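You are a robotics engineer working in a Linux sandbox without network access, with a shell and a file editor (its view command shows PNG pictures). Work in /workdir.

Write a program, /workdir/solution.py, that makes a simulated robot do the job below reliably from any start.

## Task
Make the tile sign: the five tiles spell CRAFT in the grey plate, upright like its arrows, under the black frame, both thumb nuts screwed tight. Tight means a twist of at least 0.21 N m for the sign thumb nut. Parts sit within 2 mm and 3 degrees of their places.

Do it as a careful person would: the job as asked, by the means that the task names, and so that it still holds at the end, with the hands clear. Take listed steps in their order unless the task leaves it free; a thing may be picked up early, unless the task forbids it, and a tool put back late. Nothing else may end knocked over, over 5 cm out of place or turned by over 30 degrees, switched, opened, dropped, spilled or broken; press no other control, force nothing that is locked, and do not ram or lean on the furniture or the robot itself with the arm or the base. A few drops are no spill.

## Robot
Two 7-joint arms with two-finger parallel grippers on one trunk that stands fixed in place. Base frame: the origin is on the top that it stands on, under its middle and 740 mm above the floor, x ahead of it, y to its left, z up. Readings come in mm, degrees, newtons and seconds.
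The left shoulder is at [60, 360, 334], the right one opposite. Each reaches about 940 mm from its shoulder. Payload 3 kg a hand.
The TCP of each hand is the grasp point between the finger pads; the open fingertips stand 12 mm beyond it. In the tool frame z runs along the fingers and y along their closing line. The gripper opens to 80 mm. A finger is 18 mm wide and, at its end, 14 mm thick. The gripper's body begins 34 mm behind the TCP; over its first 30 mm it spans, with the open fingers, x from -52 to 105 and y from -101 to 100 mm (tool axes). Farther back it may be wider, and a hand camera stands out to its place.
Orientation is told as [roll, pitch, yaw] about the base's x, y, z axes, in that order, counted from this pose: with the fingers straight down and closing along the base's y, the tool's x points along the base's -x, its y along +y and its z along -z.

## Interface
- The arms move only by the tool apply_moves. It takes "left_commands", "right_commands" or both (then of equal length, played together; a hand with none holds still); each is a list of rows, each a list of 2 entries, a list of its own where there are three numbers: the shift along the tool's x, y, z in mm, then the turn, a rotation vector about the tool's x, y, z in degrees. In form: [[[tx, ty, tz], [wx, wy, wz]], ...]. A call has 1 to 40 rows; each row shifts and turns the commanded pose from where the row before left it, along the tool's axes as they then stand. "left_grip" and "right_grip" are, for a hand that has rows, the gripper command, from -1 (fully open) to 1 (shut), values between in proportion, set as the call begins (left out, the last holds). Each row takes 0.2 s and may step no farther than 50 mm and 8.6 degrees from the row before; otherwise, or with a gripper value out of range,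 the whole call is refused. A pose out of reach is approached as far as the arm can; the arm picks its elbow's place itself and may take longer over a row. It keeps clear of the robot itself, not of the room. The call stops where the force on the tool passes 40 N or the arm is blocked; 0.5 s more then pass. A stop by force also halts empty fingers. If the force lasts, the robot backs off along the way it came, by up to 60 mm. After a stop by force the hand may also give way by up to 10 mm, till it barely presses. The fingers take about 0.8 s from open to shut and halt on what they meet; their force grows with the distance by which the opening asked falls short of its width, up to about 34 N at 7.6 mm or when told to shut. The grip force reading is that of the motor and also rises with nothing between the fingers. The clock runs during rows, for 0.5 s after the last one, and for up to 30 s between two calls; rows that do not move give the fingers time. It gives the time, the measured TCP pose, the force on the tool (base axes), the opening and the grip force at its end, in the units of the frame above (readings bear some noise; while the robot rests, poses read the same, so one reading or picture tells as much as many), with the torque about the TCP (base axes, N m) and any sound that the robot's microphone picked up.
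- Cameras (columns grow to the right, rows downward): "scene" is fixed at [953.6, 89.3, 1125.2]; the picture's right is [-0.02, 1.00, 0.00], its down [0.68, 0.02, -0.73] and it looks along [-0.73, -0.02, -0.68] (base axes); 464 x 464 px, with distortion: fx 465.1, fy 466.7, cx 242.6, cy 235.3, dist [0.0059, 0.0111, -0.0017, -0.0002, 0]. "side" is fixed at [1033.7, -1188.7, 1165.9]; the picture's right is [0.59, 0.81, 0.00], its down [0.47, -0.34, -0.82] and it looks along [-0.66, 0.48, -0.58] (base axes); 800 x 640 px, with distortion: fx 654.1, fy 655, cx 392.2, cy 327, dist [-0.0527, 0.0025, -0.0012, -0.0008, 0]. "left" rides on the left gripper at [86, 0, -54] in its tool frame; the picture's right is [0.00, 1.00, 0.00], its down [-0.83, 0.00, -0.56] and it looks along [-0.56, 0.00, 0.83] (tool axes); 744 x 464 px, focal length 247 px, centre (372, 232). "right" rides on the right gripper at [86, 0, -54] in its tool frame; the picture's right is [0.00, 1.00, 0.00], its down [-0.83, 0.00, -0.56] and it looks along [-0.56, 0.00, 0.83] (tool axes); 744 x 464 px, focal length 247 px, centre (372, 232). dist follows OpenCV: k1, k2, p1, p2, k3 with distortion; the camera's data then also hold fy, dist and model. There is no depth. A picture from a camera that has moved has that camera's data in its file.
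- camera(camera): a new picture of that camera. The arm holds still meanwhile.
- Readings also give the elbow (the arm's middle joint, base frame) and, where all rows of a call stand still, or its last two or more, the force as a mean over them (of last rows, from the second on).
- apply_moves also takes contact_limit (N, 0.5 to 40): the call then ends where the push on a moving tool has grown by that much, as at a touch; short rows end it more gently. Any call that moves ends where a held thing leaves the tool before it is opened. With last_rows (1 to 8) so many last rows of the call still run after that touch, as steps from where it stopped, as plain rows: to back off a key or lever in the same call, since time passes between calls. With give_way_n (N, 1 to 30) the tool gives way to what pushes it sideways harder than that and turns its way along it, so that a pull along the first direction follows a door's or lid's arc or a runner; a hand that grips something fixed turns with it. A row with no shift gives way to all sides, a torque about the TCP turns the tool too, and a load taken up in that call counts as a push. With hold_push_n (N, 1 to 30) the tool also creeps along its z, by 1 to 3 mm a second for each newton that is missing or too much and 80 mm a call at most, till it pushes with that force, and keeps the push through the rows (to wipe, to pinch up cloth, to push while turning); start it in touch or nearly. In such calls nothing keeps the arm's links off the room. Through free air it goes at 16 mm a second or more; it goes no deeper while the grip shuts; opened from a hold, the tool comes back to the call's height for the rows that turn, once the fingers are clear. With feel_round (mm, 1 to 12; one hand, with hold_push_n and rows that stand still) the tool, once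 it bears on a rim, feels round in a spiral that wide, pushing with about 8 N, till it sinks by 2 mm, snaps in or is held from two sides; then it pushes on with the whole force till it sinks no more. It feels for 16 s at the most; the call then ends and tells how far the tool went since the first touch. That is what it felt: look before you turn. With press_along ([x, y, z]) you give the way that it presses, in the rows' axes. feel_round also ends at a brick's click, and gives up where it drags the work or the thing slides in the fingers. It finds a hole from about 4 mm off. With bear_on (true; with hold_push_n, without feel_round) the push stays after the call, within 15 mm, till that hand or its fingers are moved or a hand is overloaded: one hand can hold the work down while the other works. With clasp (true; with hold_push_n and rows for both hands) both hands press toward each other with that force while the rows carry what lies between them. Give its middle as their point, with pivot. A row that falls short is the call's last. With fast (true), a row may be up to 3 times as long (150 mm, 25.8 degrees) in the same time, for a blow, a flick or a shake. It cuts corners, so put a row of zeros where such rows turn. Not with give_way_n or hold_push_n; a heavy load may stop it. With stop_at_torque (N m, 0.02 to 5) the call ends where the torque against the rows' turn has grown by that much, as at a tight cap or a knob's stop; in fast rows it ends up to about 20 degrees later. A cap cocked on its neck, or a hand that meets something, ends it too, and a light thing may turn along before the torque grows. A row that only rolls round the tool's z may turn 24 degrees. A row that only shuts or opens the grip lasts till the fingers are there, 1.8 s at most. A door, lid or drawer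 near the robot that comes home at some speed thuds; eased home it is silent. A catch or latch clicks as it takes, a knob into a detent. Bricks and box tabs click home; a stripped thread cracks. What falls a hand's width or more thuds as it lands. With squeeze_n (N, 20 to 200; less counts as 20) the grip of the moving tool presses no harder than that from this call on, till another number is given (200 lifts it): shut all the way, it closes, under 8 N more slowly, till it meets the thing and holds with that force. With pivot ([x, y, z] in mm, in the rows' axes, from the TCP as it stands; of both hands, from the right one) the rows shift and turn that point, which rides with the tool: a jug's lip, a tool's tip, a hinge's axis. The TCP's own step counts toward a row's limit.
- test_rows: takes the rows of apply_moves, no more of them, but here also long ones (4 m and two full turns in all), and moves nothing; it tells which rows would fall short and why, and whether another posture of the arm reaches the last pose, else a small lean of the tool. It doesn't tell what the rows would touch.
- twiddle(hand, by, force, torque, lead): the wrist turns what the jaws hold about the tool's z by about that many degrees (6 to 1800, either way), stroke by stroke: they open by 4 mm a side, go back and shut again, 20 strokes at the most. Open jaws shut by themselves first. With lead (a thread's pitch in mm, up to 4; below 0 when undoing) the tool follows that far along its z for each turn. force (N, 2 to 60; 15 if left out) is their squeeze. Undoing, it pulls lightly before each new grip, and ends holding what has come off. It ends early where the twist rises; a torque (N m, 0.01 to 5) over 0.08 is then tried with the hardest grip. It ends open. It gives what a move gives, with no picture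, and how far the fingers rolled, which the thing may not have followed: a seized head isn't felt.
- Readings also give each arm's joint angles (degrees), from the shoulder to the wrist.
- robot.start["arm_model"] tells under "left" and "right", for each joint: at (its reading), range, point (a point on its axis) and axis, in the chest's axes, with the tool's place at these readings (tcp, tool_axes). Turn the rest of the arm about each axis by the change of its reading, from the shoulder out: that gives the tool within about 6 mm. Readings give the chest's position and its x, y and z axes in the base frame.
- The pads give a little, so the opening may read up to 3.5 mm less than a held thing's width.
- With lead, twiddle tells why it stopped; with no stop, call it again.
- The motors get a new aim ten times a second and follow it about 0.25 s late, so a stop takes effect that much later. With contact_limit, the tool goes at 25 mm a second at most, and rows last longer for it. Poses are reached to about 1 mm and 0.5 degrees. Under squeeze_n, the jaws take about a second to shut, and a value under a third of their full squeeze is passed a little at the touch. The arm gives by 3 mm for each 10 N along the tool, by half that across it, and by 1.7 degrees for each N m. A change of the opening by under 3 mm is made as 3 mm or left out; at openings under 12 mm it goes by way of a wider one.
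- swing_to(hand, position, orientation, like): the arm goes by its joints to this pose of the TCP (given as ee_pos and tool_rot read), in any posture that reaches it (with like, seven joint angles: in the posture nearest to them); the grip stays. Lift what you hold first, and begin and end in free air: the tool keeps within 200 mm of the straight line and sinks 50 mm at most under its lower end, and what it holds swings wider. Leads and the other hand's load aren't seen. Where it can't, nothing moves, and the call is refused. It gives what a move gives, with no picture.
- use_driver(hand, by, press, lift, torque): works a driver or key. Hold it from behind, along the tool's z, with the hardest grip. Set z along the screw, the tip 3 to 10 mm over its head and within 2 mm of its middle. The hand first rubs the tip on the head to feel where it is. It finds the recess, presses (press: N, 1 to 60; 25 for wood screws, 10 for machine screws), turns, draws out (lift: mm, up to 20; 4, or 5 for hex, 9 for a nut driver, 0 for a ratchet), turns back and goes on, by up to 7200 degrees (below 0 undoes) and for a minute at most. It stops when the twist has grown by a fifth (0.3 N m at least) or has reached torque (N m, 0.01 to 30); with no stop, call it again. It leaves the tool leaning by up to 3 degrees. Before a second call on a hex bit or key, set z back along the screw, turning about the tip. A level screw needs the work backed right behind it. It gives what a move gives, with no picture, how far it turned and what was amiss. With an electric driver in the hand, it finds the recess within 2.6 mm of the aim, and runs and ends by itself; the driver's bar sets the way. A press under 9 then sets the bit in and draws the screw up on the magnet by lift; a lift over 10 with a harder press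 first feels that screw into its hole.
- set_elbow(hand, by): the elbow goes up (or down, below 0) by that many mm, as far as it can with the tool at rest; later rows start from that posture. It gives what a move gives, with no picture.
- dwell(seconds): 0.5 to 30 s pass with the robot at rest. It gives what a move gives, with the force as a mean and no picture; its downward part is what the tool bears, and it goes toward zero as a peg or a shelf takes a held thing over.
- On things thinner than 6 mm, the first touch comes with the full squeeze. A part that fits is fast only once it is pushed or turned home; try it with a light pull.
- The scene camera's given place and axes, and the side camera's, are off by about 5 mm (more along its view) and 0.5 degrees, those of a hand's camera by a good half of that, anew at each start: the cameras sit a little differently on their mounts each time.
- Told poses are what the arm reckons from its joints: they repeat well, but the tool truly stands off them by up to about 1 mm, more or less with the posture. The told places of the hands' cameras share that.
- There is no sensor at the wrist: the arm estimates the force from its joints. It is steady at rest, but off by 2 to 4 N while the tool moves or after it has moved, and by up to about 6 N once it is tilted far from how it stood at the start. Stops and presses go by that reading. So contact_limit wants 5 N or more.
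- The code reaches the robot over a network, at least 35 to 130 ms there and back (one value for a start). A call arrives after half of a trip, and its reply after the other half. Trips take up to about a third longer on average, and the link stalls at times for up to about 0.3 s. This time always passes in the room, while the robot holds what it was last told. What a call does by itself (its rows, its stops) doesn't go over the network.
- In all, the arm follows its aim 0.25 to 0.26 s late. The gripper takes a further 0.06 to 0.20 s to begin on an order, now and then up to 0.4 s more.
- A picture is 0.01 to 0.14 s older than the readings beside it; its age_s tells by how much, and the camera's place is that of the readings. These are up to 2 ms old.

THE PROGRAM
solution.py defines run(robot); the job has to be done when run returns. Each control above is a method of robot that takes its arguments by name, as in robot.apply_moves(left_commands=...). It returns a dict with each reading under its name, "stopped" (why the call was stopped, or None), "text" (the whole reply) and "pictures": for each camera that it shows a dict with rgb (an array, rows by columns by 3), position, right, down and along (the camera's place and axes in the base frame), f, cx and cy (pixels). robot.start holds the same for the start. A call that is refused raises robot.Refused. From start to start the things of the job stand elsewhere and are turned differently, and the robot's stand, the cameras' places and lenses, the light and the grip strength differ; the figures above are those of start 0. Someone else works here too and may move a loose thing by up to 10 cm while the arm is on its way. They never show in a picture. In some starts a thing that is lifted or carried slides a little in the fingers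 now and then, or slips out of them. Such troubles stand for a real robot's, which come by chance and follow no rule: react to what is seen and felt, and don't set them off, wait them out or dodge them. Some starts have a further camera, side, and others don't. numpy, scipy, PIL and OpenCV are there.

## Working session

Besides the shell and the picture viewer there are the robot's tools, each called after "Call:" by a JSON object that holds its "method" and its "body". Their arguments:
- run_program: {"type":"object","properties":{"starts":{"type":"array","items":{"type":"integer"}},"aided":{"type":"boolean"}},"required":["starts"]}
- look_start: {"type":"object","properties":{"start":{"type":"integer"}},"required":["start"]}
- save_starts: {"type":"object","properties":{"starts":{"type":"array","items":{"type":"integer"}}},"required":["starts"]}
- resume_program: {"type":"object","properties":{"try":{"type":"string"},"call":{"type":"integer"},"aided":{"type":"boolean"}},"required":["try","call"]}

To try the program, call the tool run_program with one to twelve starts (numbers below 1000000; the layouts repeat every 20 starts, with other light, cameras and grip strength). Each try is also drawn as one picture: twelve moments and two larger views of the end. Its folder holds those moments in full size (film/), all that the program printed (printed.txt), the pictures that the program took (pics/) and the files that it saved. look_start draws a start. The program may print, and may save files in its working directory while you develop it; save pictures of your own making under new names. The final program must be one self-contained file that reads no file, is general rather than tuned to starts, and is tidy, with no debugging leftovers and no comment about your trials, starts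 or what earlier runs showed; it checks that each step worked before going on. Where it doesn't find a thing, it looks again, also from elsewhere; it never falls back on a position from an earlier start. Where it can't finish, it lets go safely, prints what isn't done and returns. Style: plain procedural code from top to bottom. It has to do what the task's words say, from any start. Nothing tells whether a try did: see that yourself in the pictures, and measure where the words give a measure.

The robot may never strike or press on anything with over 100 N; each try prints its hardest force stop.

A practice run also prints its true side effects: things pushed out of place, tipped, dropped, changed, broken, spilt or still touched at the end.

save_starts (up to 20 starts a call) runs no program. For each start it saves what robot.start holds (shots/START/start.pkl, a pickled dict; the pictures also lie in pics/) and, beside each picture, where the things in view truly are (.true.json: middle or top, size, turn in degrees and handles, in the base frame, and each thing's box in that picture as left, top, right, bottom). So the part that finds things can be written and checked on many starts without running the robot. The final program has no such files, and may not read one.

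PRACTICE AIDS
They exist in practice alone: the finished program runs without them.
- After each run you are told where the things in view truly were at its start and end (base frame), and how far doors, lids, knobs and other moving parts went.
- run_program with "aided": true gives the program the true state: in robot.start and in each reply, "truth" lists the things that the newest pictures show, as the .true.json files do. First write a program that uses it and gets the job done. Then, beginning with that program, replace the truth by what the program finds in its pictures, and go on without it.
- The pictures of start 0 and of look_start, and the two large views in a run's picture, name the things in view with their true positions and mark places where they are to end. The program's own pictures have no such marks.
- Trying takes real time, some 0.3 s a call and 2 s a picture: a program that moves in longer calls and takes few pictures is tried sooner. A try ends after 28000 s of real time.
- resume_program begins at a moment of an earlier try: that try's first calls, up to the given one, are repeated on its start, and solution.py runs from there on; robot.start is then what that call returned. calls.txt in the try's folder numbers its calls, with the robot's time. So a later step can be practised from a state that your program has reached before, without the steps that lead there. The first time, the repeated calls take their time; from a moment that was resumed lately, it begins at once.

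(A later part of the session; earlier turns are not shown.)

```bash
cd /workdir && cat p2.py p3.py
```

```text
# ---------------------------------------------------------------- the arms

HANDS = ("left", "right")
SIDE = {"left": 1, "right": -1}
SHOULDER = {"left": np.array([60.0, 360.0, 334.0]), "right": np.array([60.0, -360.0, 334.0])}
MIRROR = {"left": np.array([-1, 1, -1, 1, -1, 1, -1]), "right": np.ones(7)}
JOINT_LOW = np.array([-164.0, -99.0, -164.0, 6.0, -164.0, -33.0, -209.0])
JOINT_HIGH = np.array([164.0, 99.0, 164.0, 174.0, 164.0, 179.0, 119.0])
UPPER_ARM, FOREARM, WRIST = np.array([82.5, 0, 316.0]), np.array([-82.5, 0, 384.0]), np.array([-88.0, 0, 207.0])
DOWN = np.diag([-1.0, 1.0, -1.0])
STILL = [[0.0, 0.0, 0.0], [0.0, 0.0, 0.0]]
FINGERTIP, CAMERA = 12.0, (86.0, 0.0, -54.0)
CARRY_HEIGHT, SWING_HEIGHT = 66.0, 135.0


def pointing_down(position, yaw):
    return pose_of(position, turn("z", yaw) @ DOWN)


def heading(tool):
    """The yaw of a tool that points down."""
    return np.degrees(np.arctan2(-tool[0, 1], tool[1, 1]))


def from_shoulder(hand, pose):
    return np.linalg.norm(pose[:2, 3] - SHOULDER[hand][:2])


def tool_at(hand, joints):
    joints = joints * MIRROR[hand]
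    arm = turn("ZYZ", joints[:3])
    forearm = arm @ turn("y", joints[3])
    wrist = forearm @ turn("ZY", joints[4:6])
    return pose_of(SHOULDER[hand] + arm @ UPPER_ARM + forearm @ FOREARM + wrist @ WRIST, wrist @ turn("z", joints[6]))


def folded(joints):
    """Whether the wrist is doubled back, as it has to be close to the arm's own foot."""
    return abs(joints[4]) > 90


def lifted(tool, z=CARRY_HEIGHT):
    return at_height(tool, max(tool[2, 3], z))


def easiest_posture(hand, tool):
    """Solves the arm for each angle of its last joint. Returns how awkward the best posture is, and its angles."""
    mirror = MIRROR[hand]
    last = np.arange(JOINT_LOW[6] + 8, JOINT_HIGH[6] - 8, 1.5) * mirror[6]
    wrist = tool[:3, :3] @ turn("z", -last)
    span = (tool[:3, 3] - SHOULDER[hand]) @ wrist - WRIST
    upper, fore = np.linalg.norm(UPPER_ARM), np.linalg.norm(FOREARM)
    bend = ((span ** 2).sum(1) - upper ** 2 - fore ** 2) / (2 * upper * fore)
    fourth = np.degrees(np.arccos(np.clip(bend, -1, 1)) + np.arccos(UPPER_ARM @ FOREARM / upper / fore))
    reach = turn("y", -fourth) @ UPPER_ARM + FOREARM
    slant = reach[:, 2] / np.hypot(span[:, 0], span[:, 2])
    best = (np.inf, None)
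    for branch in (1, -1):
        sixth = np.degrees(np.arctan2(-span[:, 0], span[:, 2]) + branch * np.arccos(np.clip(slant, -1, 1)))
        across = np.einsum("nij,nj->ni", turn("y", sixth), span)
        fifth = np.degrees(np.arctan2(0, reach[:, 0]) - np.arctan2(across[:, 1], across[:, 0]))
        arm = wrist @ turn("y", -sixth) @ turn("z", -fifth) @ turn("y", -fourth)
        for flip in (1, -1):
            joints = np.column_stack([np.degrees(np.arctan2(flip * arm[:, 1, 2], flip * arm[:, 0, 2])),
                                      np.degrees(flip * np.arccos(np.clip(arm[:, 2, 2], -1, 1))),
                                      np.degrees(np.arctan2(flip * arm[:, 2, 1], -flip * arm[:, 2, 0])),
                                      fourth, (fifth + 180) % 360 - 180, (sixth + 180) % 360 - 180, last]) * mirror
            margin = np.minimum(joints - JOINT_LOW, JOINT_HIGH - joints) - (0, 0, 0, 2.5, 0, 0, 6)
            cost = ((3 / np.maximum(margin, 0.1)).sum(1) + np.abs(joints[:, 4]) / 60
                    + (np.abs(joints[:, 0]) + np.abs(joints[:, 2])) / 120 + (326 - (arm @ UPPER_ARM)[:, 2]) / 200
                    + np.maximum(62 - fourth, 0) / 6)
            sideways = (np.abs(np.abs(joints[:, 4]) - 85) < 32) & (tool[2, 2] < -0.2)
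            cost[(np.abs(bend) > 1) | (np.abs(slant) > 1) | (margin.min(1) < 1.5) | (fourth < 46) | sideways] = np.inf
            if cost.min() < best[0]:
                best = (cost.min(), joints[np.argmin(cost)])
    return best


def effort(hand, tool):
    """How awkward it is to work at this pose; infinite where the arm cannot."""
    if from_shoulder(hand, tool @ pose_of((0, 0, -100))) < 212:
        return np.inf
    rim = carry(tool, [(105, 0, -50), (-52, 0, -50)] + [(x, y, -50) for x, y in rectangle(26, 100)])
    room = min(np.linalg.norm(rim[:, :2] - SHOULDER[side][:2], axis=1).min() for side in HANDS)
    return max(easiest_posture(hand, tool)[0], easiest_posture(hand, lifted(tool))[0]) + np.clip(112 - room, 0, 30)


def act(job, control, **arguments):
    reply = getattr(job["robot"], control)(**arguments)
    if "left_ee_pos" in reply:
        job["now"] = reply
    return reply


def tool_pose(job, hand):
    return pose_of(job["now"][hand + "_ee_pos"], turn("xyz", job["now"][hand + "_tool_rot"]) @ DOWN)


def opening(job, hand):
    return job["now"][hand + "_gripper_width"]


def posture(job, hand):
    return np.array(job["now"][hand + "_joint angles"])


def rows_along(start, path, step=40.0, twist=8.0):
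    rows = []
    for goal in path:
        shift = goal[:3, 3] - start[:3, 3]
        spin = Rotation.from_matrix(start[:3, :3].T @ goal[:3, :3]).as_rotvec(degrees=True)
        count = int(np.ceil(max(np.linalg.norm(shift) / step, np.linalg.norm(spin) / twist, 1e-6)))
        for k in range(count):
            axes = start[:3, :3] @ Rotation.from_rotvec(spin * k / count, degrees=True).as_matrix()
            rows.append([(shift @ axes / count).tolist(), (spin / count).tolist()])
        start = goal
    return rows


def follow(job, hand, path, step=40.0, **options):
    """Moves the tool straight through these poses. Returns why it was stopped, or None."""
    start = job["aim"][hand]
    rows = rows_along(start, path, step)
    job["parked"].discard(hand)
    job["aim"][hand] = path[-1]
    for first in range(0, len(rows), 40):
        stopped = act(job, "apply_moves", **{hand + "_commands": rows[first:first + 40]}, **options)["stopped"]
        tool = tool_pose(job, hand)
        if stopped:
            upright = len(path) == 1 and apart(start, path[0]) < 3 and apart(tool, path[0]) < 3
            job["aim"][hand] = at_height(path[0], tool[2, 3]) if upright else tool
            return stopped
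    if np.linalg.norm(tool[:3, 3] - path[-1][:3, 3]) > 6 or angle_between(tool, path[-1]) > 4:
        job["aim"][hand] = tool
        return "fell short"
    return None


def within_reach(job, hand, path):
    rows = rows_along(job["aim"][hand], path, 50.0, 20.0)
    return "fall short" not in act(job, "test_rows", **{hand + "_commands": rows[:40]})["text"]


def some_posture_reaches(job, hand, goal):
    rows = rows_along(job["aim"][hand], [goal], 2000.0, 200.0)
    return "no clear posture" not in act(job, "test_rows", **{hand + "_commands": rows})["text"]


def set_fingers(job, hand, width, **options):
    grip = float(np.clip(1 - width / 40, -1, 1))
    act(job, "apply_moves", **{hand + "_commands": [STILL], hand + "_grip": grip}, **options)


def clear_above(hand, tool, joints):
    """The nearest pose from which the arm can swing in a posture of this kind: high enough and off both feet."""
    outward, off_other = (np.append(tool[:2, 3] - SHOULDER[side][:2], 0) / from_shoulder(side, tool)
                          for side in (hand, other(hand)))
    tool = lifted(tool, SWING_HEIGHT)
    while from_shoulder(other(hand), tool) < 280:
        tool = shifted(tool, 10 * off_other - 5 * outward)
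    for pose in (shifted(tool, distance * outward) for distance in range(0, 170, 10)):
        there = easiest_posture(hand, pose)[1]
        if there is not None and folded(there) == folded(joints) and there[3] < 168 and there[5] > -28:
            return pose
    return tool if easiest_posture(hand, tool)[1] is not None else pointing_down(tool[:3, 3], heading(tool))


def go_by_joints(job, hand, goal, joints):
    """Swings to a pose in about this posture. Of a way that the robot refuses, a part is taken first."""
    part = 1.0
    for _ in range(14):
        like = posture(job, hand) + part * (joints - posture(job, hand))
        pose = goal if part == 1 else lifted(tool_at(hand, like), SWING_HEIGHT)
        angles = Rotation.from_matrix(pose[:3, :3] @ DOWN).as_euler("xyz", degrees=True)
        try:
            stopped = act(job, "swing_to", hand=hand, position=pose[:3, 3].tolist(), orientation=angles.tolist(),
                          like=like.tolist())["stopped"]
        except job["robot"].Refused:
            part /= 2
            continue
        if stopped or part == 1:
            return not stopped
        part = 1.0
    return False


def swing(job, hand, goal):
    """Rises, and goes by the joints to a pose in free air. Tells whether it arrived."""
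    start, joints = job["aim"][hand], easiest_posture(hand, goal)[1]
    if joints is None:
        return False
    if start[2, 3] < SWING_HEIGHT - 5:
        follow(job, hand, [lifted(start), clear_above(hand, start, posture(job, hand))])
        if tool_pose(job, hand)[2, 3] < SWING_HEIGHT - 35 or job["held"][hand] and not holding(job, hand):
            return False
    job["parked"].discard(hand)
    arrived = go_by_joints(job, hand, goal, joints) and np.linalg.norm(tool_pose(job, hand)[:3, 3] - goal[:3, 3]) < 6
    job["aim"][hand] = goal if arrived else tool_pose(job, hand)
    return arrived


def park(job, hand):
    """Holds an arm high over its own side, where the other one can pass under it."""
    if hand not in job["parked"] and swing(job, hand, pointing_down((430, 390 * SIDE[hand], 540), 0)):
        job["parked"].add(hand)


def other(hand):
    return HANDS[hand == "left"]


def low_path(job, hand, goal):
    """The straight way to the goal just over the work, turning the way that the last joint allows."""
    start = job["aim"][hand]
    bearing = [np.degrees(np.arctan2(*(pose[1::-1, 3] - SHOULDER[hand][1::-1]))) for pose in (start, goal)]
    spins = (heading(goal) - heading(start) + 180) % 360 - 180 + np.array([-360, 0, 360])
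    last_joint = posture(job, hand)[6] + SIDE[hand] * (spins - bearing[1] + bearing[0])
    spin = spins[np.argmin(np.abs(last_joint - (JOINT_LOW[6] + JOINT_HIGH[6]) / 2))]
    first, last = lifted(start), lifted(goal)
    between = [pose_of(first[:3, 3] + part * (last[:3, 3] - first[:3, 3]), turn("z", part * spin) @ first[:3, :3])
               for part in (0, 1 / 3, 2 / 3)]
    return between + [last, goal]


def travel(job, hand, goal):
    """Brings the tool to a pose over the work. A load is carried low where the arm's posture allows."""
    start, load, joints = job["aim"][hand], job["held"][hand], easiest_posture(hand, lifted(goal))[1]
    if joints is None:
        return False
    path = low_path(job, hand, goal)
    near = np.linalg.norm(goal[:3, 3] - start[:3, 3]) < 130 and angle_between(start, goal) < 60
    roomy = min(from_shoulder(hand, pose) for pose in path) > 295
    alike = folded(joints) == folded(posture(job, hand))
    if (load == "frame" or alike and (near or load and roomy)) and within_reach(job, hand, path):
        return follow(job, hand, path, 30.0) is None
    above, path = clear_above(hand, goal, joints), [lifted(goal), goal]
    if load == "frame" or not swing(job, hand, above):
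        return False
    return np.allclose(above, goal) or within_reach(job, hand, path) and follow(job, hand, path) is None


def viewpoints(hand, tool):
    """This pose, then others for when glare hides a thing or it is out of view: turned, and higher up."""
    yield tool
    turned = [pose_of(tool[:3, 3], turn("z", spin) @ tool[:3, :3]) for spin in (50, -50)]
    for pose in sorted(turned, key=lambda pose: effort(hand, pose)):
        if effort(hand, pose) < 10:
            yield pose
            break
    yield clear_above(hand, lifted(tool, 210), np.zeros(7))


def line_up(job, hand, goal, spin_leeway=0.5):
    """Brings the tool closely to a pose. Its joints stick near their aim, so it comes in afresh each time,
    aiming off by what it missed."""
    aim = goal
    for _ in range(5):
        follow(job, hand, [pose_of(aim[:3, 3] + (0, 0, 4), turn("z", 1.5) @ aim[:3, :3])], 15.0)
        follow(job, hand, [aim], 2.0)
        tool = tool_pose(job, hand)
        spin = (heading(goal) - heading(tool) + 180) % 360 - 180
        if apart(tool, goal) < 0.5 and abs(spin) < spin_leeway:
            break
        aim = pose_of(aim[:3, 3] + np.clip(goal[:3, 3] - tool[:3, 3], -1, 1) * (0.5, 0.5, 0),
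                      turn("z", 0.7 * np.clip(spin, -0.5, 0.5)) @ aim[:3, :3])


def sink(job, hand, z, force=6):
    """Lowers the tool to this height or until it touches. Returns how far it stayed above."""
    follow(job, hand, [at_height(job["aim"][hand], z)], 2.0, contact_limit=force)
    return tool_pose(job, hand)[2, 3] - z


# ---------------------------------------------------------------- finding things

LOOKOUTS = [(460, 300, 300, 180), (460, 30, 300, 180), (400, 280, 300, 0), (400, 120, 280, 90), (420, 330, 280, -90),
            (400, 0, 300, 0), (380, 380, 200, 160)]
TABLE_MIDDLE, TABLE_RADIUS, TABLE_CELL = np.array([400.0, 0.0, 0.0]), 500.0, 5.0


def solid(name):
    if name in NUTS:
        return np.array([(x, y, z) for x, y in circle(NUT_RADIUS + 0.5)[::4] for z in (0, -NUT_DISC - 2)])
    if name in ("plate", "frame"):
        return block(176, 42.5, PLATE_TOP if name == "plate" else FRAME_THICK)
    return block(TILE_HALF, TILE_HALF, TILE_THICK)


def edges_of(job, name, flipped=False):
    if name == "plate":
        return np.vstack(plate_models(job["done"]))
    return frame_edges() if name == "frame" else nut_edges(flipped) if name in NUTS else tile_edges(name, flipped)


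def look(job, hand):
    picture = act(job, "camera", camera=hand)["pictures"][hand]
    return make_view(picture, tool_pose(job, hand), opening(job, hand), job["mount"][hand])


def right_colour(name, flipped, pose, view):
    """Whether a thing's top has its colour; a flipped tile has to be plain all over."""
    plain = flipped and name in HUES
    if name in NUTS:
        spots, hue, leeway, vivid = circle(9.0), 46, 20, 0.2
    elif name in HUES:
        spots = np.vstack([outline(rectangle(half, half), 4.0)[:, :2] for half in (range(2, 23, 4) if plain else [22])])
        hue, leeway, vivid = HUES[name], 28, 0.15
    elif name == "frame":
        spots = outline(rectangle(148, RAIL_MIDDLE), 10.0)[:, :2]
    else:
        return True
    pixels = project(view, carry(pose, np.column_stack([spots, np.zeros(len(spots))])))[None]
    colours = sample(view["image"], pixels)[sample(view["free"], pixels, cv2.INTER_NEAREST) > 0]
    if len(colours) < len(spots) / 2:
        return False
    if name == "frame":
        return np.mean(colours.max(1) < 0.85 * np.median(view["image"].max(2))) > 0.6
    hues, saturations, values = cv2.cvtColor(colours[None] / 255, cv2.COLOR_RGB2HSV)[0].T
    alike = (np.abs((hues - hue + 180) % 360 - 180) < leeway) & (saturations > vivid)
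    if plain:
        return np.mean(alike & (saturations > 0.7 * np.median(saturations)) & (values > 0.7 * np.median(values))) > 0.93
    return np.mean(alike) > 0.45


def leaning(tilts, directions, yaws):
    return [turn("z", way) @ turn("y", tilt) @ turn("z", yaw - way)
            for tilt in tilts for way in np.arange(0, 360, 360 / directions) for yaw in yaws]


def guesses(job, name, flipped, view, centre, radius):
    """Batches of rough poses of a thing near centre, the cheap and likely ones first."""
    edges = edges_of(job, name, flipped)
    cell = float(np.clip(np.linalg.norm(camera_of(view)[0] - centre) / 170, 1.2, 2.0))
    if name in NUTS:
        lies = ([np.eye(3)], 2), (leaning((25, 45, 65), 12, [0]), 3), (leaning([90], 24, [0]), 3)
        for place in brass_spots(view, centre, radius, 5):
            yield [pose for turns, count in lies for pose in sightings(view, edges, turns, place, 16, cell * 0.6, count)]
    elif name in HUES:
        edges = edges if flipped else np.vstack([edges, outline(rectangle(TILE_HALF, TILE_HALF), 3.3)])
        period = 90 if flipped else 360
        yield sightings(view, edges, leaning([0], 1, range(0, period, 10)), centre, radius, cell, 8 if flipped else 4)
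        if radius < 200:
            yield sightings(view, edges, leaning((20, 40), 8, range(0, period, 12)), centre, radius, cell, 4)
    elif name == "plate":
        yaws = yaw_of(job["where"][name]) + np.arange(-60, 61, 2) if name in job["where"] else range(0, 360, 2)
        yield sightings(view, edges, leaning([0], 1, yaws), centre, radius, 3, 5)
    else:
        level = sightings(view, edges, leaning([0], 1, range(0, 180, 2)), centre, radius, 3, 5)
        yield level
        for pose in level[:3]:
            turns = [turn("ZYX", (yaw_of(pose) + yaw, pitch, roll)) for yaw in range(-10, 11, 2)
                     for pitch in (-6, -3, 0, 3, 6) for roll in range(-24, 25, 6)]
            yield sightings(view, edges, turns, pose[:3, 3], 30, 3, 2)


def refine(job, name, pose, views, flipped=False):
    """The pose that fits the views best near the given one, and how well it does; level unless it clearly leans."""
    if name == "plate":
        calibrated = np.any(views[0]["mount"])
        pose = at_height(pose, PLATE_TOP) if calibrated else pose
        slack = (6, 6, 0.15, 0.05, 0.05, 3) if calibrated else (6, 6, 4, 0.2, 0.2, 3)
        fits = [fit(edges, pose, views, slack, (7, 4, 2, 1.5, 1.5)) for edges in plate_models(job["done"])]
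        scored = [(pose, share * min(count / 24, 1) - 0.1 * rank) for rank, (pose, _, share, count) in enumerate(fits)]
        return max(scored, key=lambda pair: pair[1])
    edges, spin = edges_of(job, name, flipped), 0.01 if name in NUTS else 6
    reaches = (8, 6, 4, 3, 2, 1.5, 1.5) if name == "frame" else (4, 3, 2, 1.5, 1.5)
    flat, _, flat_share, flat_count = fit(edges, levelled(pose), views, (6, 6, 6, 0, 0, spin), reaches)
    start = flat if tilt_of(pose) < 1 else pose
    tilted, _, share, count = fit(edges, start, views, (6, 6, 6, 8, 8, spin), reaches)
    if tilt_of(tilted) < (1.5 if name == "frame" else 4) or flat_share > share - 0.04 and tilt_of(tilted) < 14:
        tilted, share, count = flat, flat_share, flat_count
    return tilted, share * (count >= (14 if name in NUTS else 22))


def plausible(job, name, pose, view):
    """Whether a thing can lie so: on the table, its top in sight and not inside another."""
    sight = camera_of(view)[0] - pose[:3, 3]
    twin = job["where"].get(NUTS[name == NUTS[0]] if name in NUTS else "plate" if name == "frame" else None)
    return (-5 < pose[2, 3] < 62 and sight @ pose[:3, 2] > 0.25 * np.linalg.norm(sight)
            and (twin is None or apart(twin, pose) > 22 or name == "frame" and pose[2, 3] > twin[2, 3] + 8))


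def spot(job, name, view, centre, radius, leniency=0.0):
    """Where a thing is in this view, within radius of centre, or None. Of two poses that look alike, the flatter.
    Notes whether a tile or nut lies flipped, allowing for the faint edges of a nut's boss. The origin of a flipped
    thing is the middle of the broad face that is up."""
    found = []
    for flipped in (False, True):
        if flipped and (name in ("plate", "frame") or name in HUES and found):
            break
        enough = (0.56 if name == "frame" else 0.8 if name in HUES and not flipped else 0.72) - leniency
        for batch in guesses(job, name, flipped, view, np.array(centre, float), radius):
            for guess in batch:
                pose, share = refine(job, name, guess, [view], flipped)
                if share > enough and plausible(job, name, pose, view) and right_colour(name, flipped, pose, view):
                    found.append((share - tilt_of(pose) / 500 + 0.15 * flipped, pose, flipped))
            if any(share > (1 + enough) / 2 for share, _, _ in found):
                break
    if not found:
        return None
    _, pose, job["flipped"][name] = max(found, key=lambda entry: entry[0])
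    return pose


def note_bare_table(job, view):
    _, colours, free = from_above(view, TABLE_MIDDLE, TABLE_RADIUS, TABLE_CELL)
    greenness = np.log((colours[..., 1] + 12) / (colours[..., 0] + 12))
    bare = greenness > np.percentile(greenness[free > 0], 75) - 0.18
    job["bare"] += np.where(bare, 1, -2) * (free > 0)


def survey(job, names):
    """Looks over the table from one lookout after another, beginning at a new one each time, until these things
    are found. On a second round a poorer likeness will do, since a close look always follows."""
    for name in names:
        job["where"].pop(name, None)
    lookouts = np.roll(LOOKOUTS, -next(job["surveys"]), 0)
    for leniency, (x, y, z, yaw), hand in itertools.product((0, 0.12), lookouts, HANDS):
        missing = [name for name in names if name not in job["where"]]
        if not missing:
            break
        post = pointing_down((x, y * SIDE[hand], z), yaw * SIDE[hand])
        if y < 300 or apart(job["aim"][other(hand)], post) < 480:
            park(job, other(hand))
        if not swing(job, hand, post):
            continue
        view = look(job, hand)
        note_bare_table(job, view)
        for name in missing:
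            pose = spot(job, name, view, (390, post[1, 3], PLATE_TOP if name == "plate" else 22), 300, leniency)
            if pose is not None:
                job["where"][name] = pose
    return all(name in job["where"] for name in names)


def calibrate(job, hand):
    """Finds how the hand's camera sits on its mount, from views of the plate all round."""
    park(job, other(hand))
    plate, views, poses = job["where"]["plate"], [], []
    away = -SIDE[hand] * np.sign(plate[1, 0])
    rounds = [[pointing_down((*carry(plate, (away * along, 0, 0))[:2], SWING_HEIGHT), yaw_of(plate) + spin + offset)
               for along, spin in ((0, 90), (70, 0), (70, -90), (0, 180))] for offset in (0, 22, -22, 45)]
    for post in min(rounds, key=lambda posts: sum(min(effort(hand, post), 20) for post in posts)):
        if swing(job, hand, post):
            view = look(job, hand)
            pose = spot(job, "plate", view, plate[:3, 3], 40)
            if pose is not None:
                views.append(view)
                poses.append(pose)
    if len(views) < 3:
        return False
    terms = np.vstack([np.hstack([np.eye(3)[:, :2], -view["told"][1].T]) for view in views])
    seen = np.concatenate([pose[:3, 3] - (0, 0, PLATE_TOP) for pose in poses])
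    x, y, *shift = np.linalg.lstsq(terms, seen, rcond=None)[0]
    views = [dict(view, mount=view["mount"] + (*shift, 0, 0, 0)) for view in views]
    plate = pose_of((x, y, PLATE_TOP), levelled(poses[0])[:3, :3])
    fits = [fit(plate_models(job["done"])[0], plate @ pose_of((pockets * PITCH, 0, 0)), views, (3, 3, 0, 0, 0, 2),
                mount_slack=(3, 3, 3, 0.3, 0.3, 0.3)) for pockets in (0, -1, 1)]
    plate, mount, share, _ = max(fits, key=lambda result: result[2])
    if share < 0.8:
        return False
    job["mount"][hand], job["where"]["plate"] = mount, plate
    return True
```

```bash
cd /workdir && head -c 29000 p4.py
```

```text
# ---------------------------------------------------------------- picking up

MEETING = (480.0, 0.0, 220.0)


def width_of(name):
    return 2 * NUT_RADIUS if name in NUTS else RAIL_WIDTH if name == "frame" else 2 * TILE_HALF


def grasps(name, pose):
    """The ways to hold a thing: the tool's pose in the thing's frame, and whether it can be fitted held so."""
    if name == "frame":
        return [(pointing_down((0, rail, FINGERTIP - depth), yaw), True)
                for rail in (-RAIL_MIDDLE, RAIL_MIDDLE) for yaw in (0, 180) for depth in (10.0, 4.8)]
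    if name in HUES:
        depth, yaws = 8.5, [(yaw, yaw % 180 == 0) for yaw in range(0, 360, 90)]
    elif tilt_of(pose) < 12:
        depth, yaws = 9.0, [(yaw - yaw_of(pose), True) for yaw in range(0, 360, 30)]
    else:
        uphill = np.degrees(np.arctan2(pose[2, 1], pose[2, 0]))
        depth, yaws = 7.0, [(uphill + half + skew, skew == 0) for half in (0, 180) for skew in range(-40, 41, 8)]
    ways = []
    for yaw, square in yaws:
        grasp = pointing_down((0, 0, 0), yaw)
        tool = pose @ grasp
        lean = np.degrees(np.arctan2(tool[2, 0], -tool[2, 2]))
        for kept in {float(np.clip(lean, -most / 3, most)) for most in (30, 18, 6)}:
            bent = grasp @ pose_of(axes=turn("y", kept - lean))
            bent = pose_of((0, 0, -depth), bent[:3, :3]) @ pose_of((0, 0, -FINGERTIP))
            ways.append((bent, square and abs(lean - kept) < 3))
    return ways


def crowding(job, name, tool):
    """How many mm the open hand at this pose lacks to be clear of the other things."""
    inner = width_of(name) / 2
    points = carry(tool, [(x, side * y, FINGERTIP) for x in (-9, 0, 9) for side in (-1, 1)
                          for y in np.linspace(inner + 1, inner + 20, 4)]
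                   + [(x, y, -34) for x in np.linspace(-52, 105, 6) for y in np.linspace(-100, 100, 9)])
    lack = max(16 - points[24:, 2].min(), -0.5 - points[:24, 2].min(), 0)
    for neighbour, pose in job["where"].items():
        if neighbour != name and neighbour not in job["held"].values():
            local, extent = carry(np.linalg.inv(pose), points), solid(neighbour).max(0)
            gap = (np.linalg.norm(local[:, :2], axis=1) - extent[0] if neighbour in NUTS
                   else (np.abs(local[:, :2]) - extent[:2]).max(1))
            lack = max(lack, np.minimum(3 - gap, 1 - local[:, 2]).max())
    return lack


def studs_free(job):
    return [end for end in (-1, 1) if end not in job["screwed"].values()]


def over_stud(job, hand, end):
    """The best tool pose for setting a nut on this stud, and its effort."""
    plate = job["where"]["plate"]
    position = (*stud_tip(job, end)[:2, 3], NUT_VIEW_HEIGHT)
    tools = [pointing_down(position, yaw_of(plate) + spin) for spin in (60, 120, -60, -120)]
    return min(((effort(hand, tool), tool) for tool in tools), key=lambda pair: pair[0])


def place_of(job, name, pose=None):
    """Where a tile or the frame belongs; the frame the way round that is nearer to pose."""
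    plate = job["where"]["plate"]
    if name in HUES:
        return plate @ pocket(name)
    return plate @ pose_of((0, 0, TILE_THICK + FRAME_THICK), turn("z", 180 * (pose[:3, 0] @ plate[:3, 0] < 0)))


def effort_to_fit(job, hand, name, pose, grasp):
    if name in NUTS:
        return min(over_stud(job, hand, end)[0] for end in studs_free(job))
    tool = place_of(job, name, pose) @ grasp
    cost = effort(hand, tool)
    if name == "frame" and np.isfinite(cost + effort(hand, pose @ grasp)):
        cost += 100 * (np.ptp([easiest_posture(hand, end)[1][6] for end in (tool, pose @ grasp)]) > 150)
    return cost


def choose_grasp(job, name):
    """The easiest hand and grasp that the robot can reach, and whether the thing can go straight to its place."""
    pose, options = job["where"][name], []
    for hand in HANDS:
        for grasp, fits in grasps(name, pose):
            tool = pose @ grasp
            onward = effort_to_fit(job, hand, name, pose, grasp) if fits else np.inf
            repeats = sum(2 + 6 * (angle_between(tool, old) < 20) for who, old in job["tried"]
                          if who == hand and apart(tool, old) < 25)
            cost = (effort(hand, tool) + min(onward, 14) + 4 * crowding(job, name, tool) + repeats
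                    + 0.3 * (hand in job["parked"]) + 0.2 * (tilt_between(grasp) + grasp[2, 3]) + 8 * abs(tool[2, 1]))
            if np.isfinite(cost):
                options.append((cost + 1.5 * folded(easiest_posture(hand, tool)[1]), hand, grasp, onward < 14))
    for _, hand, grasp, direct in sorted(options, key=lambda option: option[0]):
        park(job, other(hand))
        if np.isfinite(effort(hand, near_view(pose @ grasp))) and some_posture_reaches(job, hand, pose @ grasp):
            return hand, grasp, direct
    return None


def tilt_between(grasp):
    """How far a grasp leans from square to the thing's top."""
    return 180 - tilt_of(grasp)


def near_view(tool):
    """From where the hand takes a close look at what it is to grasp."""
    return shifted(tool, -tool[:3, 2] * max(CARRY_HEIGHT - tool[2, 3], 30) / max(-tool[2, 2], 0.5))


def across(hand, pose):
    """From where the hand sees all of the plate or the frame."""
    return min((pointing_down((*pose[:2, 3], SWING_HEIGHT), yaw_of(pose) + spin) for spin in (90, -90)),
               key=lambda tool: effort(hand, tool))


def facing_views(hand, pose, tool):
    """This tool pose if its camera faces the top of a thing, then upright ones that do."""
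    def facing(post):
        sight = carry(post, CAMERA) - pose[:3, 3]
        return sight @ pose[:3, 2] / np.linalg.norm(sight)

    if facing(tool) > 0.5:
        yield tool
    posts = [clear_above(hand, pointing_down(pose[:3, 3], yaw), np.zeros(7)) for yaw in range(0, 360, 45)]
    yield from sorted(posts, key=lambda post: effort(hand, post) - 20 * facing(post))[:2]


def look_closely(job, hand, name):
    """Finds a thing again from where the hand is, or from nearby. Forgets its place if it is not found."""
    old = job["where"].pop(name)
    for post in viewpoints(hand, job["aim"][hand]):
        if post is job["aim"][hand] or travel(job, hand, post):
            view = look(job, hand)
            for radius in (25, 140):
                pose = spot(job, name, view, old[:3, 3], radius)
                if pose is not None:
                    job["where"][name] = pose
                    return pose
    return None


def matching(job, name, pose, old):
    """The same pose of a symmetric thing, turned to be like the old one."""
    period = 2 if name in NUTS else 180 if name == "frame" else 90 if job["flipped"][name] else 360
    return min((pose @ pose_of(axes=turn("z", spin)) for spin in range(0, 360, period)),
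               key=lambda new: angle_between(new, old))


def holding(job, hand):
    name = job["held"][hand]
    return name is not None and abs(opening(job, hand) - width_of(name)) < 4.5


def let_go(job, hand):
    """Notes where the held thing is or has fallen, opens the fingers a little and draws the hand back."""
    pose = held_pose(job, hand)
    job["where"][job["held"][hand]] = pose if holding(job, hand) else at_height(levelled(pose), 18)
    job["held"][hand] = None
    set_fingers(job, hand, opening(job, hand) + 12)
    follow(job, hand, [near_view(job["aim"][hand])], 20.0)


def pick_up(job, name):
    """One attempt to grasp a thing. Returns the hand and whether it can go straight to its place, or None."""
    choice = choose_grasp(job, name)
    if choice is None:
        del job["where"][name]
        return None
    hand, grasp, direct = choice
    old = job["where"][name]
    job["tried"].append((hand, old @ grasp))
    set_fingers(job, hand, width_of(name) + 13)
    posts = [across(hand, old)] if name == "frame" else facing_views(hand, old, near_view(old @ grasp))
    pose = look_closely(job, hand, name) if any(travel(job, hand, post) for post in posts) else None
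    if pose is None:
        job["where"].pop(name, None)
        return None
    pose = matching(job, name, pose, old)
    tool = pose @ grasp
    if apart(pose, old) > 14 or angle_between(pose, old) > 9:
        job["tried"].pop()
        return None
    if not travel(job, hand, near_view(tool)) or not within_reach(job, hand, [tool]):
        return None
    stopped = follow(job, hand, [tool @ pose_of((0, 0, -14))], 15.0)
    stopped = stopped or follow(job, hand, [tool], 4.0, contact_limit=7)
    if stopped and np.linalg.norm(tool_pose(job, hand)[:3, 3] - tool[:3, 3]) > 0.45 * (FINGERTIP - grasp[2, 3]):
        follow(job, hand, [near_view(tool)], 20.0)
        return None
    set_fingers(job, hand, 0)
    middle = carry(np.linalg.inv(tool_pose(job, hand)), pose[:3, 3])
    middle[1] = np.linalg.inv(grasp)[1, 3]
    job["held"][hand], job["grasp"][hand] = name, np.linalg.inv(pose_of(middle, grasp[:3, :3].T))
    if not holding(job, hand):
        let_go(job, hand)
        return None
    return hand, direct


def held_pose(job, hand):
    return tool_pose(job, hand) @ np.linalg.inv(job["grasp"][hand])


def see_in_hand(job, hand, view):
    """Measures how a tile or nut lies in the fingers, between which it can only slide and tip."""
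    name, expected, axes = job["held"][hand], held_pose(job, hand), view["tool"][:3, :3]
    edges = edges_of(job, name)

    def fitted(guess, tip):
        return fit(edges, guess, [view], (4, 1, 3, 0.2, tip, 0.2), (6, 4, 2, 1.5, 1.5), axes=axes)

    pose, _, share, count = fitted(expected, 5)
    least = 12 if name in NUTS else 22
    if share < 0.85 or count < least:
        turns = [axes @ turn("y", pitch) @ axes.T @ expected[:3, :3] for pitch in range(-45, 46, 6)]
        fits = [fitted(guess, 5) for slid in (0, 6)
                for guess in sightings(view, edges, turns, expected[:3, 3] + slid * axes[:, 2], 30, 1.0, 3)]
        pose, _, share, count = max(fits + [(pose, None, share, count)], key=lambda result: result[2])
    if share < 0.7 or count < least:
        return False
    if name in NUTS and angle_between(pose, expected) < 5:
        pose = fitted(pose_of(pose[:3, 3], expected[:3, :3]), 0.2)[0]
    job["grasp"][hand] = np.linalg.inv(pose) @ view["tool"]
    return True


def turn_over(job, hand):
    """Holds a flipped tile or nut out to the other hand, which takes it from the far side, with its fingers
    crosswise. Returns the hand that has it then."""
    name, taker, wide = job["held"][hand], other(hand), width_of(job["held"][hand]) + 24
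    middle, offer = pointing_down(MEETING, 0), pose_of(MEETING, turn("XZ", SIDE[hand] * np.array([90, 135])))
    if tilt_between(job["grasp"][hand]) > 5 or not swing(job, hand, middle):
        return hand
    far_face = carry(np.linalg.inv(job["grasp"][hand]), (0, 0, -TILE_THICK))
    take = offer @ pose_of(far_face + (0, 0, FINGERTIP - 8.5), DOWN @ turn("z", 90 * SIDE[hand]))
    set_fingers(job, taker, wide)
    if swing(job, hand, offer) and holding(job, hand) and swing(job, taker, take @ pose_of((0, 0, -60))):
        if follow(job, taker, [take], 5.0, contact_limit=12) is None:
            set_fingers(job, taker, 0)
        if abs(opening(job, taker) - width_of(name)) < 4.5:
            hand, taker = taker, hand
            job["held"][hand], job["held"][taker] = name, None
            job["grasp"][hand] = pointing_down((0, 0, FINGERTIP - 8.5), 0)
            job["flipped"][name] = False
        set_fingers(job, taker, wide)
        follow(job, taker, [job["aim"][taker] @ pose_of((0, 0, -70))], 15.0)
    park(job, taker)
    swing(job, hand, middle)
    return hand


# ---------------------------------------------------------------- putting down

def free_spot(job, hand, room):
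    """A place on the bare table that both arms reach and that has this much room round it."""
    steps = np.arange(-TABLE_RADIUS, TABLE_RADIUS + 1, TABLE_CELL)
    points = TABLE_MIDDLE + np.stack(np.broadcast_arrays(steps[None], steps[:, None], 0.0), -1)
    bare = (job["bare"] > 0).astype(np.uint8)
    for name, pose in job["where"].items():
        if name not in job["held"].values():
            cells = (carry(pose, solid(name))[:, :2] - points[0, 0, :2]) / TABLE_CELL
            cv2.fillConvexPoly(bare, cv2.convexHull(np.round(cells).astype(np.int32)), 0)
    clearance = cv2.distanceTransform(cv2.medianBlur(bare, 3), cv2.DIST_L2, 5) * TABLE_CELL
    reach = [np.linalg.norm(points[..., :2] - SHOULDER[side][:2], axis=2) for side in HANDS]
    cost = (20 * np.maximum(room - clearance, 0) + 0.3 * np.linalg.norm(points - job["aim"][hand][:3, 3], axis=2)
            + sum(10 * np.maximum(350 - far, 0) + 2 * np.maximum(far - 700, 0) for far in reach))
    return points.reshape(-1, 3)[np.argmin(cost)]


def set_down(job, hand):
    """Lays what the hand holds on a free part of the table, or else back where it came from."""
    name, grasp = job["held"][hand], job["grasp"][hand]
    height = FRAME_THICK if name == "frame" else TILE_THICK if name in HUES or job["flipped"][name] else NUT_HEIGHT
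    position = free_spot(job, hand, 70) + (0, 0, height)
    lean = np.clip(np.degrees(np.arctan2(grasp[2, 0], -grasp[2, 2])), -8, 25)
    tools = []
    for spin in range(0, 360, 30):
        axes = turn("z", heading(job["aim"][hand]) + spin) @ DOWN @ turn("y", lean)
        tools.append(pose_of(position - axes @ np.linalg.inv(grasp)[:3, 3], axes))
    tools.sort(key=lambda tool: effort(hand, tool) + angle_between(tool, job["aim"][hand]) / 100)
    for tool in ([] if name == "frame" else tools[:3]) + [job["where"][name] @ grasp]:
        if not holding(job, hand) or travel(job, hand, lifted(tool)):
            break
    if holding(job, hand) and apart(job["aim"][hand], tool) < 3:
        follow(job, hand, [shifted(tool, (0, 0, 16))], 15.0)
    for _ in range(3):
        before = tool_pose(job, hand)[2, 3]
        if not holding(job, hand) or sink(job, hand, tool[2, 3] - 3) < 5 or before - tool_pose(job, hand)[2, 3] < 1.5:
            break
    let_go(job, hand)


def see_plate(job, view):
    """Updates the plate's pose from a view, and tells whether it was seen. Its pockets look alike from nearby,
    so a plate that has been moved is only sought from high up."""
    old = job["where"]["plate"]
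    pose, share = refine(job, "plate", old, [view])
    if share < (0.55 if apart(pose, old) < 2 else 0.75):
        pose = spot(job, "plate", view, old[:3, 3], 150) if view["tool"][2, 3] > SWING_HEIGHT else None
    if pose is not None:
        job["where"]["plate"] = levelled(pose)
    return pose is not None


def seated(job, name, pose):
    place, play = place_of(job, name, pose), 3.0 if name == "frame" else 1.8
    return apart(pose, place) < play and angle_between(pose, place) < 2.8 and abs(pose[2, 3] - place[2, 3]) < 2.2


def sight_load(job, hand, tool):
    """Carries a tile or nut to this pose and looks at it and at the plate. Tells whether it is held well enough."""
    name, load_seen, plate_seen = job["held"][hand], False, False
    for post in viewpoints(hand, tool):
        if not travel(job, hand, post) or not holding(job, hand):
            return False
        view = look(job, hand)
        load_seen = see_in_hand(job, hand, view) or load_seen
        plate_seen = plate_seen or see_plate(job, hiding(view, carry(held_pose(job, hand), solid(name))))
        if load_seen and plate_seen:
            grasp = job["grasp"][hand]
            return (tilt_between(grasp) < 9 and abs(grasp[0, 3]) < 6 and 0 < grasp[2, 3] < FINGERTIP - 1
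                    and (post is tool or travel(job, hand, tool) and holding(job, hand)))
    return False


def lay_tile(job, hand):
    """Carries the held tile over its pocket, lines it up by eye and sets it in. Tells whether it came so far."""
    letter = job["held"][hand]
    for _ in range(4):
        planned = place_of(job, letter) @ job["grasp"][hand]
        if not sight_load(job, hand, at_height(planned, CARRY_HEIGHT)):
            return False
        goal = place_of(job, letter) @ job["grasp"][hand]
        if apart(goal, planned) > 10:
            continue
        line_up(job, hand, shifted(goal, (0, 0, 12)))
        if sink(job, hand, goal[2, 3] - 0.5, 7) < 4.5 and holding(job, hand):
            let_go(job, hand)
            return True
    return False


def check_tile(job, hand, letter):
    """Tells whether the tile lies in its pocket."""
    for post in viewpoints(hand, job["aim"][hand]):
        if post is job["aim"][hand] or travel(job, hand, post):
            view = look(job, hand)
            pose = spot(job, letter, view, job["where"][letter][:3, 3], 20)
            if pose is not None:
                job["where"][letter] = pose
                if see_plate(job, hiding(view, carry(pose, solid(letter)))):
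                    return seated(job, letter, pose)
    return False


def watch_plate(job, hand, holder):
    """Posts an open hand beyond the plate's end, clear of the holder's place, and has it look along the plate."""
    plate = job["where"]["plate"]
    outward = plate[:3, 0] * np.sign(plate[1, 0]) * SIDE[hand]
    distance = 215 if holder[:3, 0] @ outward < 0 else 265
    yaw = np.degrees(np.arctan2(-outward[1], -outward[0]))
    set_fingers(job, hand, 80)
    for height in (90, 135, 180):
        posts = [pointing_down(plate[:3, 3] + distance * outward + side * plate[:3, 1] + (0, 0, height), yaw)
                 for side in (0, -30, 30, -60, 60, -90, 90)]
        posts = sorted(posts, key=lambda post: effort(hand, post) + apart(post, posts[0]) / 20)
        if any(travel(job, hand, post) for post in posts[:3]) and see_plate(
                job, hiding(look(job, hand), carry(held_pose(job, other(hand)), solid("frame")))):
            return True
    return False


def see_frame_in_hand(job, hand):
    """Has the other hand measure how the frame lies in this one's fingers."""
    tool = tool_pose(job, hand)
    view = hiding(look(job, other(hand)), carry(tool, [(x, y, z) for x, y in rectangle(30, 104) for z in (-32, -120)]))
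    view = hiding(view, carry(tool, [(x, y, z) for x, y in rectangle(12, 32) for z in (13, -34)]))
    expected, edges = held_pose(job, hand), frame_edges_end_on()
    fits = [fit(edges, expected @ pose_of((slide, 0, -drop), turn("y", tip)), [view], (2, 1, 0.3, 0.1, 1, 0.5),
                (4, 2.5, 1.5, 1.5), axes=expected[:3, :3])
            for slide in (0, -3, 3) for drop in (0, 3, 6) for tip in (0, -1.5, 1.5, -3, 3)]
    pose, _, share, count = max(fits, key=lambda result: result[2] - 0.02 * angle_between(result[0], expected)
                                - 0.015 * np.linalg.norm(result[0][:3, 3] - expected[:3, 3]))
    if share < 0.5 or count < 12:
        return False
    job["grasp"][hand] = np.linalg.inv(pose) @ tool
    return True


def beside_plate(job, hand):
    """Where the hand can hold the frame level without hiding the plate."""
    plate, frame = job["where"]["plate"], levelled(held_pose(job, hand))
    tool = at_height(frame @ job["grasp"][hand], CARRY_HEIGHT)
    offset = (frame[:3, 3] - plate[:3, 3]) @ plate[:3, 1]
    return tool if abs(offset) > 110 else min((shifted(tool, (to - offset) * plate[:3, 1]) for to in (-135, 135)),
                                              key=lambda pose: effort(hand, pose))


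def lay_frame(job, hand):
    """Threads the held frame on both studs while the other hand watches. Tells whether it came so far."""
    aside, clear = beside_plate(job, hand), STUD_TOP - PLATE_TOP - TILE_THICK

    def goal():
        return place_of(job, "frame", held_pose(job, hand)) @ job["grasp"][hand]

    for along in (0, 0, 1.0, -1.0, 0, 1.8, -1.8):
        if not travel(job, hand, aside) or not holding(job, hand):
            return False
        if not watch_plate(job, other(hand), goal()):
            return False
        if not travel(job, hand, at_height(goal(), CARRY_HEIGHT)) or not holding(job, hand):
            return False
        for height, leeway in ((7, 0.5), (2.5, 0.13)):
            if not see_frame_in_hand(job, hand):
                return False
            line_up(job, hand, shifted(goal(), along * job["where"]["plate"][:3, 0] + (0, 0, clear + height)), leeway)
        if sink(job, hand, goal()[2, 3] + clear - 6) > 2.5 or not see_frame_in_hand(job, hand):
            continue
        if tilt_of(held_pose(job, hand)) > 0.9:
            continue
        if sink(job, hand, max(goal()[2, 3] - 0.3, PLATE_TOP + TILE_THICK + FINGERTIP + 0.5), 8) < 6:
            let_go(job, hand)
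            return True
    return False


def check_frame(job, hand, name):
    """Tells whether the frame lies flat on the tiles with the word in the middle of its window."""
    park(job, other(hand))
    word = plate_models([*WORD, name])[0]
    for post in viewpoints(hand, across(hand, job["where"]["plate"])):
        if travel(job, hand, post):
            view = look(job, hand)
            pose = spot(job, name, view, job["where"][name][:3, 3], 25)
            plate, _, share, count = fit(word, job["where"]["plate"], [view], (6, 6, 0.3, 0, 0, 3), (7, 4, 2, 1.5, 1.5))
            if pose is not None:
                job["where"][name] = pose
                if share > 0.55 and count > 24:
                    job["where"]["plate"] = plate
                    return seated(job, name, pose)
    return False


# ---------------------------------------------------------------- the nuts

PROBES = [(0, 0), (1.2, 0), (-1.2, 0), (0.6, 1), (-0.6, -1), (-0.6, 1), (0.6, -1), (1.8, 1), (-1.8, -1), (-1.8, 1),
          (1.8, -1), (0, 2), (0, -2)]
NUT_SEATED = PLATE_TOP + TILE_THICK + FRAME_THICK + NUT_HEIGHT
NUT_VIEW_HEIGHT, NUT_OPENING, STROKE, LEAD = 78.0, 41.0, 240.0, 1.0
TIGHT, SQUEEZE = 0.21, 26.0


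def stud_tip(job, end):
    return job["where"]["plate"] @ pose_of((end * STUD_AT, 0, STUD_TOP - PLATE_TOP))


def set_nut(job, hand):
    """Carries the held nut over a free stud, feels it onto the stud and lets go. Tells whether it came so far."""
    end = min(studs_free(job), key=lambda end: over_stud(job, hand, end)[0])
    for _ in range(4):
        planned = over_stud(job, hand, end)[1]
        if not sight_load(job, hand, planned):
            return False
        goal = pose_of(stud_tip(job, end)[:3, 3] + (0, 0, NUT_HEIGHT), levelled(held_pose(job, hand))[:3, :3])
        goal = goal @ job["grasp"][hand]
        if apart(goal, planned) > 10:
            continue
        for x, y in PROBES:
            line_up(job, hand, goal @ pose_of((x, y, -3.5)))
            short = sink(job, hand, goal[2, 3] - 9, 9)
            if not holding(job, hand):
                return False
            if short < 5.5:
                let_go(job, hand)
                return True
    return False


def mid_stroke(hand, nut):
    """The tool over a nut with the arm's last joint in the middle of its range."""
    bearing = np.degrees(np.arctan2(*(nut[1::-1, 3] - SHOULDER[hand][1::-1])))
    return pointing_down((*nut[:2, 3], NUT_VIEW_HEIGHT), bearing + SIDE[hand] * (JOINT_LOW[6] + JOINT_HIGH[6]) / 2)


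def turning_hand(job, name):
    """The hand that has the most room to turn this nut."""
    nut = job["where"][name]
    return min(HANDS, key=lambda hand: effort(hand, mid_stroke(hand, nut)) + 0.3 * (hand in job["parked"])
               + max(430 - from_shoulder(hand, nut), 0) / 20)


def roll(job, hand, width, by, step=24.0, descent=0.0, **options):
    """Sets the fingers, then turns the tool about its own axis, clockwise above 0. Returns why it stopped, or None."""
    count = int(abs(by) / step) + 1
    rows = [STILL, [[0.0, 0.0, descent], [0.0, 0.0, 0.0]]] + [[[0.0, 0.0, 0.0], [0.0, 0.0, by / count]]] * count
    orders = {hand + "_commands": rows, hand + "_grip": 1 - width / 40}
    stopped = act(job, "apply_moves", **orders, **options)["stopped"]
    goal = job["aim"][hand] @ pose_of((0, 0, descent), turn("z", by))
    job["aim"][hand] = tool_pose(job, hand) if stopped else goal
    return stopped


def roll_to(job, hand, middle, angle):
    """Turns the open hand to this angle, clockwise from the middle of its stroke."""
    return roll(job, hand, NUT_OPENING, angle - ((heading(middle) - heading(job["aim"][hand]) + 180) % 360 - 180))


def above_nut(job, hand, name):
    return apart(job["aim"][hand], job["where"][name]) < 12 and abs(job["aim"][hand][2, 3] - NUT_VIEW_HEIGHT) < 5


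def see_on_stud(job, hand, name):
    """Places a nut on a stud by looking at it from two sides. Tells whether it is there."""
    nut, views = levelled(job["where"][name]), []
    middle = mid_stroke(hand, nut)
    park(job, other(hand))
    if not above_nut(job, hand, name) and not travel(job, hand, middle):
        return False
    for angle in (75, -75):
        roll_to(job, hand, middle, angle)
        views.append(look(job, hand))
    starts = [guess for rise in (0, 3, 6) for view in views
              for guess in sightings(view, nut_edges(), [np.eye(3)], (*nut[:2, 3], NUT_SEATED + rise), 20, 0.7, 1)]
    fits = [fit(nut_edges(), start, views, (4, 4, 4, 0, 0, 0), (7, 4, 2, 1.5, 1.5)) for start in [nut] + starts]
    share, pose = max(((share * (-2.5 < pose[2, 3] - NUT_SEATED < 9), pose) for pose, _, share, _ in fits),
                      key=lambda pair: pair[0])
    if share > 0.5:
        job["where"][name] = pose
        any(see_plate(job, hiding(view, carry(pose, solid(name)))) for view in views)
    return share > 0.5


def check_nut(job, _, name):
    """Tells whether the nut is on a stud, and notes on which."""
    hand = turning_hand(job, name)
    end = min(studs_free(job), key=lambda end: apart(job["where"][name], stud_tip(job, end)))
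    if see_on_stud(job, hand, name) and apart(job["where"][name], stud_tip(job, end)) < 6:
        job["screwed"][name] = end
    else:
        look_closely(job, hand, name)
    return name in job["screwed"]


def twist_borne(job, hand):
    """Turns the nut a little further and lets go. Returns the twist that the tool sheds as it does."""
    roll(job, hand, 0, 7.5, 4.0)
    loaded = job["now"][hand + "_moment"][2]
    set_fingers(job, hand, NUT_OPENING)
    return loaded - job["now"][hand + "_moment"][2]


def screw_down(job, hand, middle):
    """Runs the nut between the fingers down, stroke by stroke, in a grip that slips before the plate would turn
    along. Squeezes harder only if it slips too soon. Tells whether the nut bears the twist asked for."""
    lowest, squeeze = NUT_SEATED + 2, SQUEEZE
    strokes = int(np.ceil((job["aim"][hand][2, 3] - lowest) / LEAD * 360 / STROKE)) + 1
    for spare in range(1 - strokes, 6):
        descent = float(np.clip(job["aim"][hand][2, 3] - lowest, 0, LEAD * STROKE / 360))
        if (roll_to(job, hand, middle, -STROKE / 2) or roll(job, hand, 0, STROKE, descent=descent, squeeze_n=squeeze)
                or abs(opening(job, hand) - 2 * NUT_RADIUS) > 4.5):
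            return False
        if spare < 0 or roll_to(job, hand, middle, 0):
            continue
        most = 0.0
        for _ in range(7):
            most = max(most, twist_borne(job, hand))
            if most > 1.15 * TIGHT:
                return True
        squeeze += 3 * (most > TIGHT / 2)
    return False


def tighten(job, name):
    """Screws down a nut that is on its stud. Tells whether it is tight and sits on the frame."""
    hand = turning_hand(job, name)
    seen = above_nut(job, hand, name)
    for _ in range(3):
        if not seen and not see_on_stud(job, hand, name):
            continue
        nut = job["where"][name]
        grip = pointing_down((*nut[:2, 3], max(nut[2, 3], NUT_SEATED) + 2), heading(job["aim"][hand]))
        line_up(job, hand, shifted(grip, (0, 0, 13)))
        tight = sink(job, hand, grip[2, 3]) < 2 and screw_down(job, hand, mid_stroke(hand, nut))
        set_fingers(job, hand, NUT_OPENING, squeeze_n=200)
        follow(job, hand, [at_height(job["aim"][hand], NUT_VIEW_HEIGHT)], 20.0)
        seen = see_on_stud(job, hand, name)
        if tight and seen and job["where"][name][2, 3] < NUT_SEATED + 2:
            return True
    return False


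# ---------------------------------------------------------------- the job

def bring(job, name, fit_in, check):
    """Brings a thing to its place, finding it anew whenever it has been moved or has slipped."""
    job["tried"].clear()
    for _ in range(20):
        if name not in job["where"] and not survey(job, [name]):
            return False
        picked = pick_up(job, name)
        if picked is None:
            continue
        hand, direct = picked
        if job["flipped"][name]:
            hand, direct = turn_over(job, hand), False
        if direct and fit_in(job, hand):
            if check(job, hand, name):
                return True
        else:
            set_down(job, hand)
            look_closely(job, hand, name)
    return False


def begin(robot):
    job = {"robot": robot, "now": robot.start, "where": {}, "done": [], "screwed": {}, "tried": [], "parked": set(),
           "flipped": dict.fromkeys(PARTS, False), "surveys": iter
```

```bash
cd /workdir && tail -c +29001 p4.py
```

```text
tools.count(),
           "held": dict.fromkeys(HANDS), "grasp": {}, "mount": {hand: np.zeros(6) for hand in HANDS},
           "bare": np.zeros((int(2 * TABLE_RADIUS / TABLE_CELL) + 1,) * 2, int)}
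    job["aim"] = {hand: tool_pose(job, hand) for hand in HANDS}
    return job


def get_ready(job):
    """Finds the parts and calibrates both hand cameras on the plate."""
    survey(job, ["plate", *PARTS])
    for hand in HANDS:
        if not any(("plate" in job["where"] and not again or survey(job, ["plate"])) and calibrate(job, hand)
                   for again in range(3)):
            return False
    return True


def assemble(job):
    for name in PARTS:
        if name in job["done"]:
            continue
        if name in NUTS:
            done = bring(job, name, set_nut, check_nut) and tighten(job, name)
        elif name == "frame":
            done = bring(job, name, lay_frame, check_frame)
        else:
            done = bring(job, name, lay_tile, check_tile)
        if not done:
            return
        job["done"].append(name)


def run(robot):
    job = begin(robot)
    try:
        if get_ready(job):
            assemble(job)
    except robot.Refused as refusal:
        print("A call was refused:", refusal)
    for hand in HANDS:
        if holding(job, hand):
            set_down(job, hand)
    for hand in HANDS:
        park(job, hand)
    left = [name for name in PARTS if name not in job["done"]]
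    print("Not done: " + ", ".join(left) if left else "The sign is made.")
```

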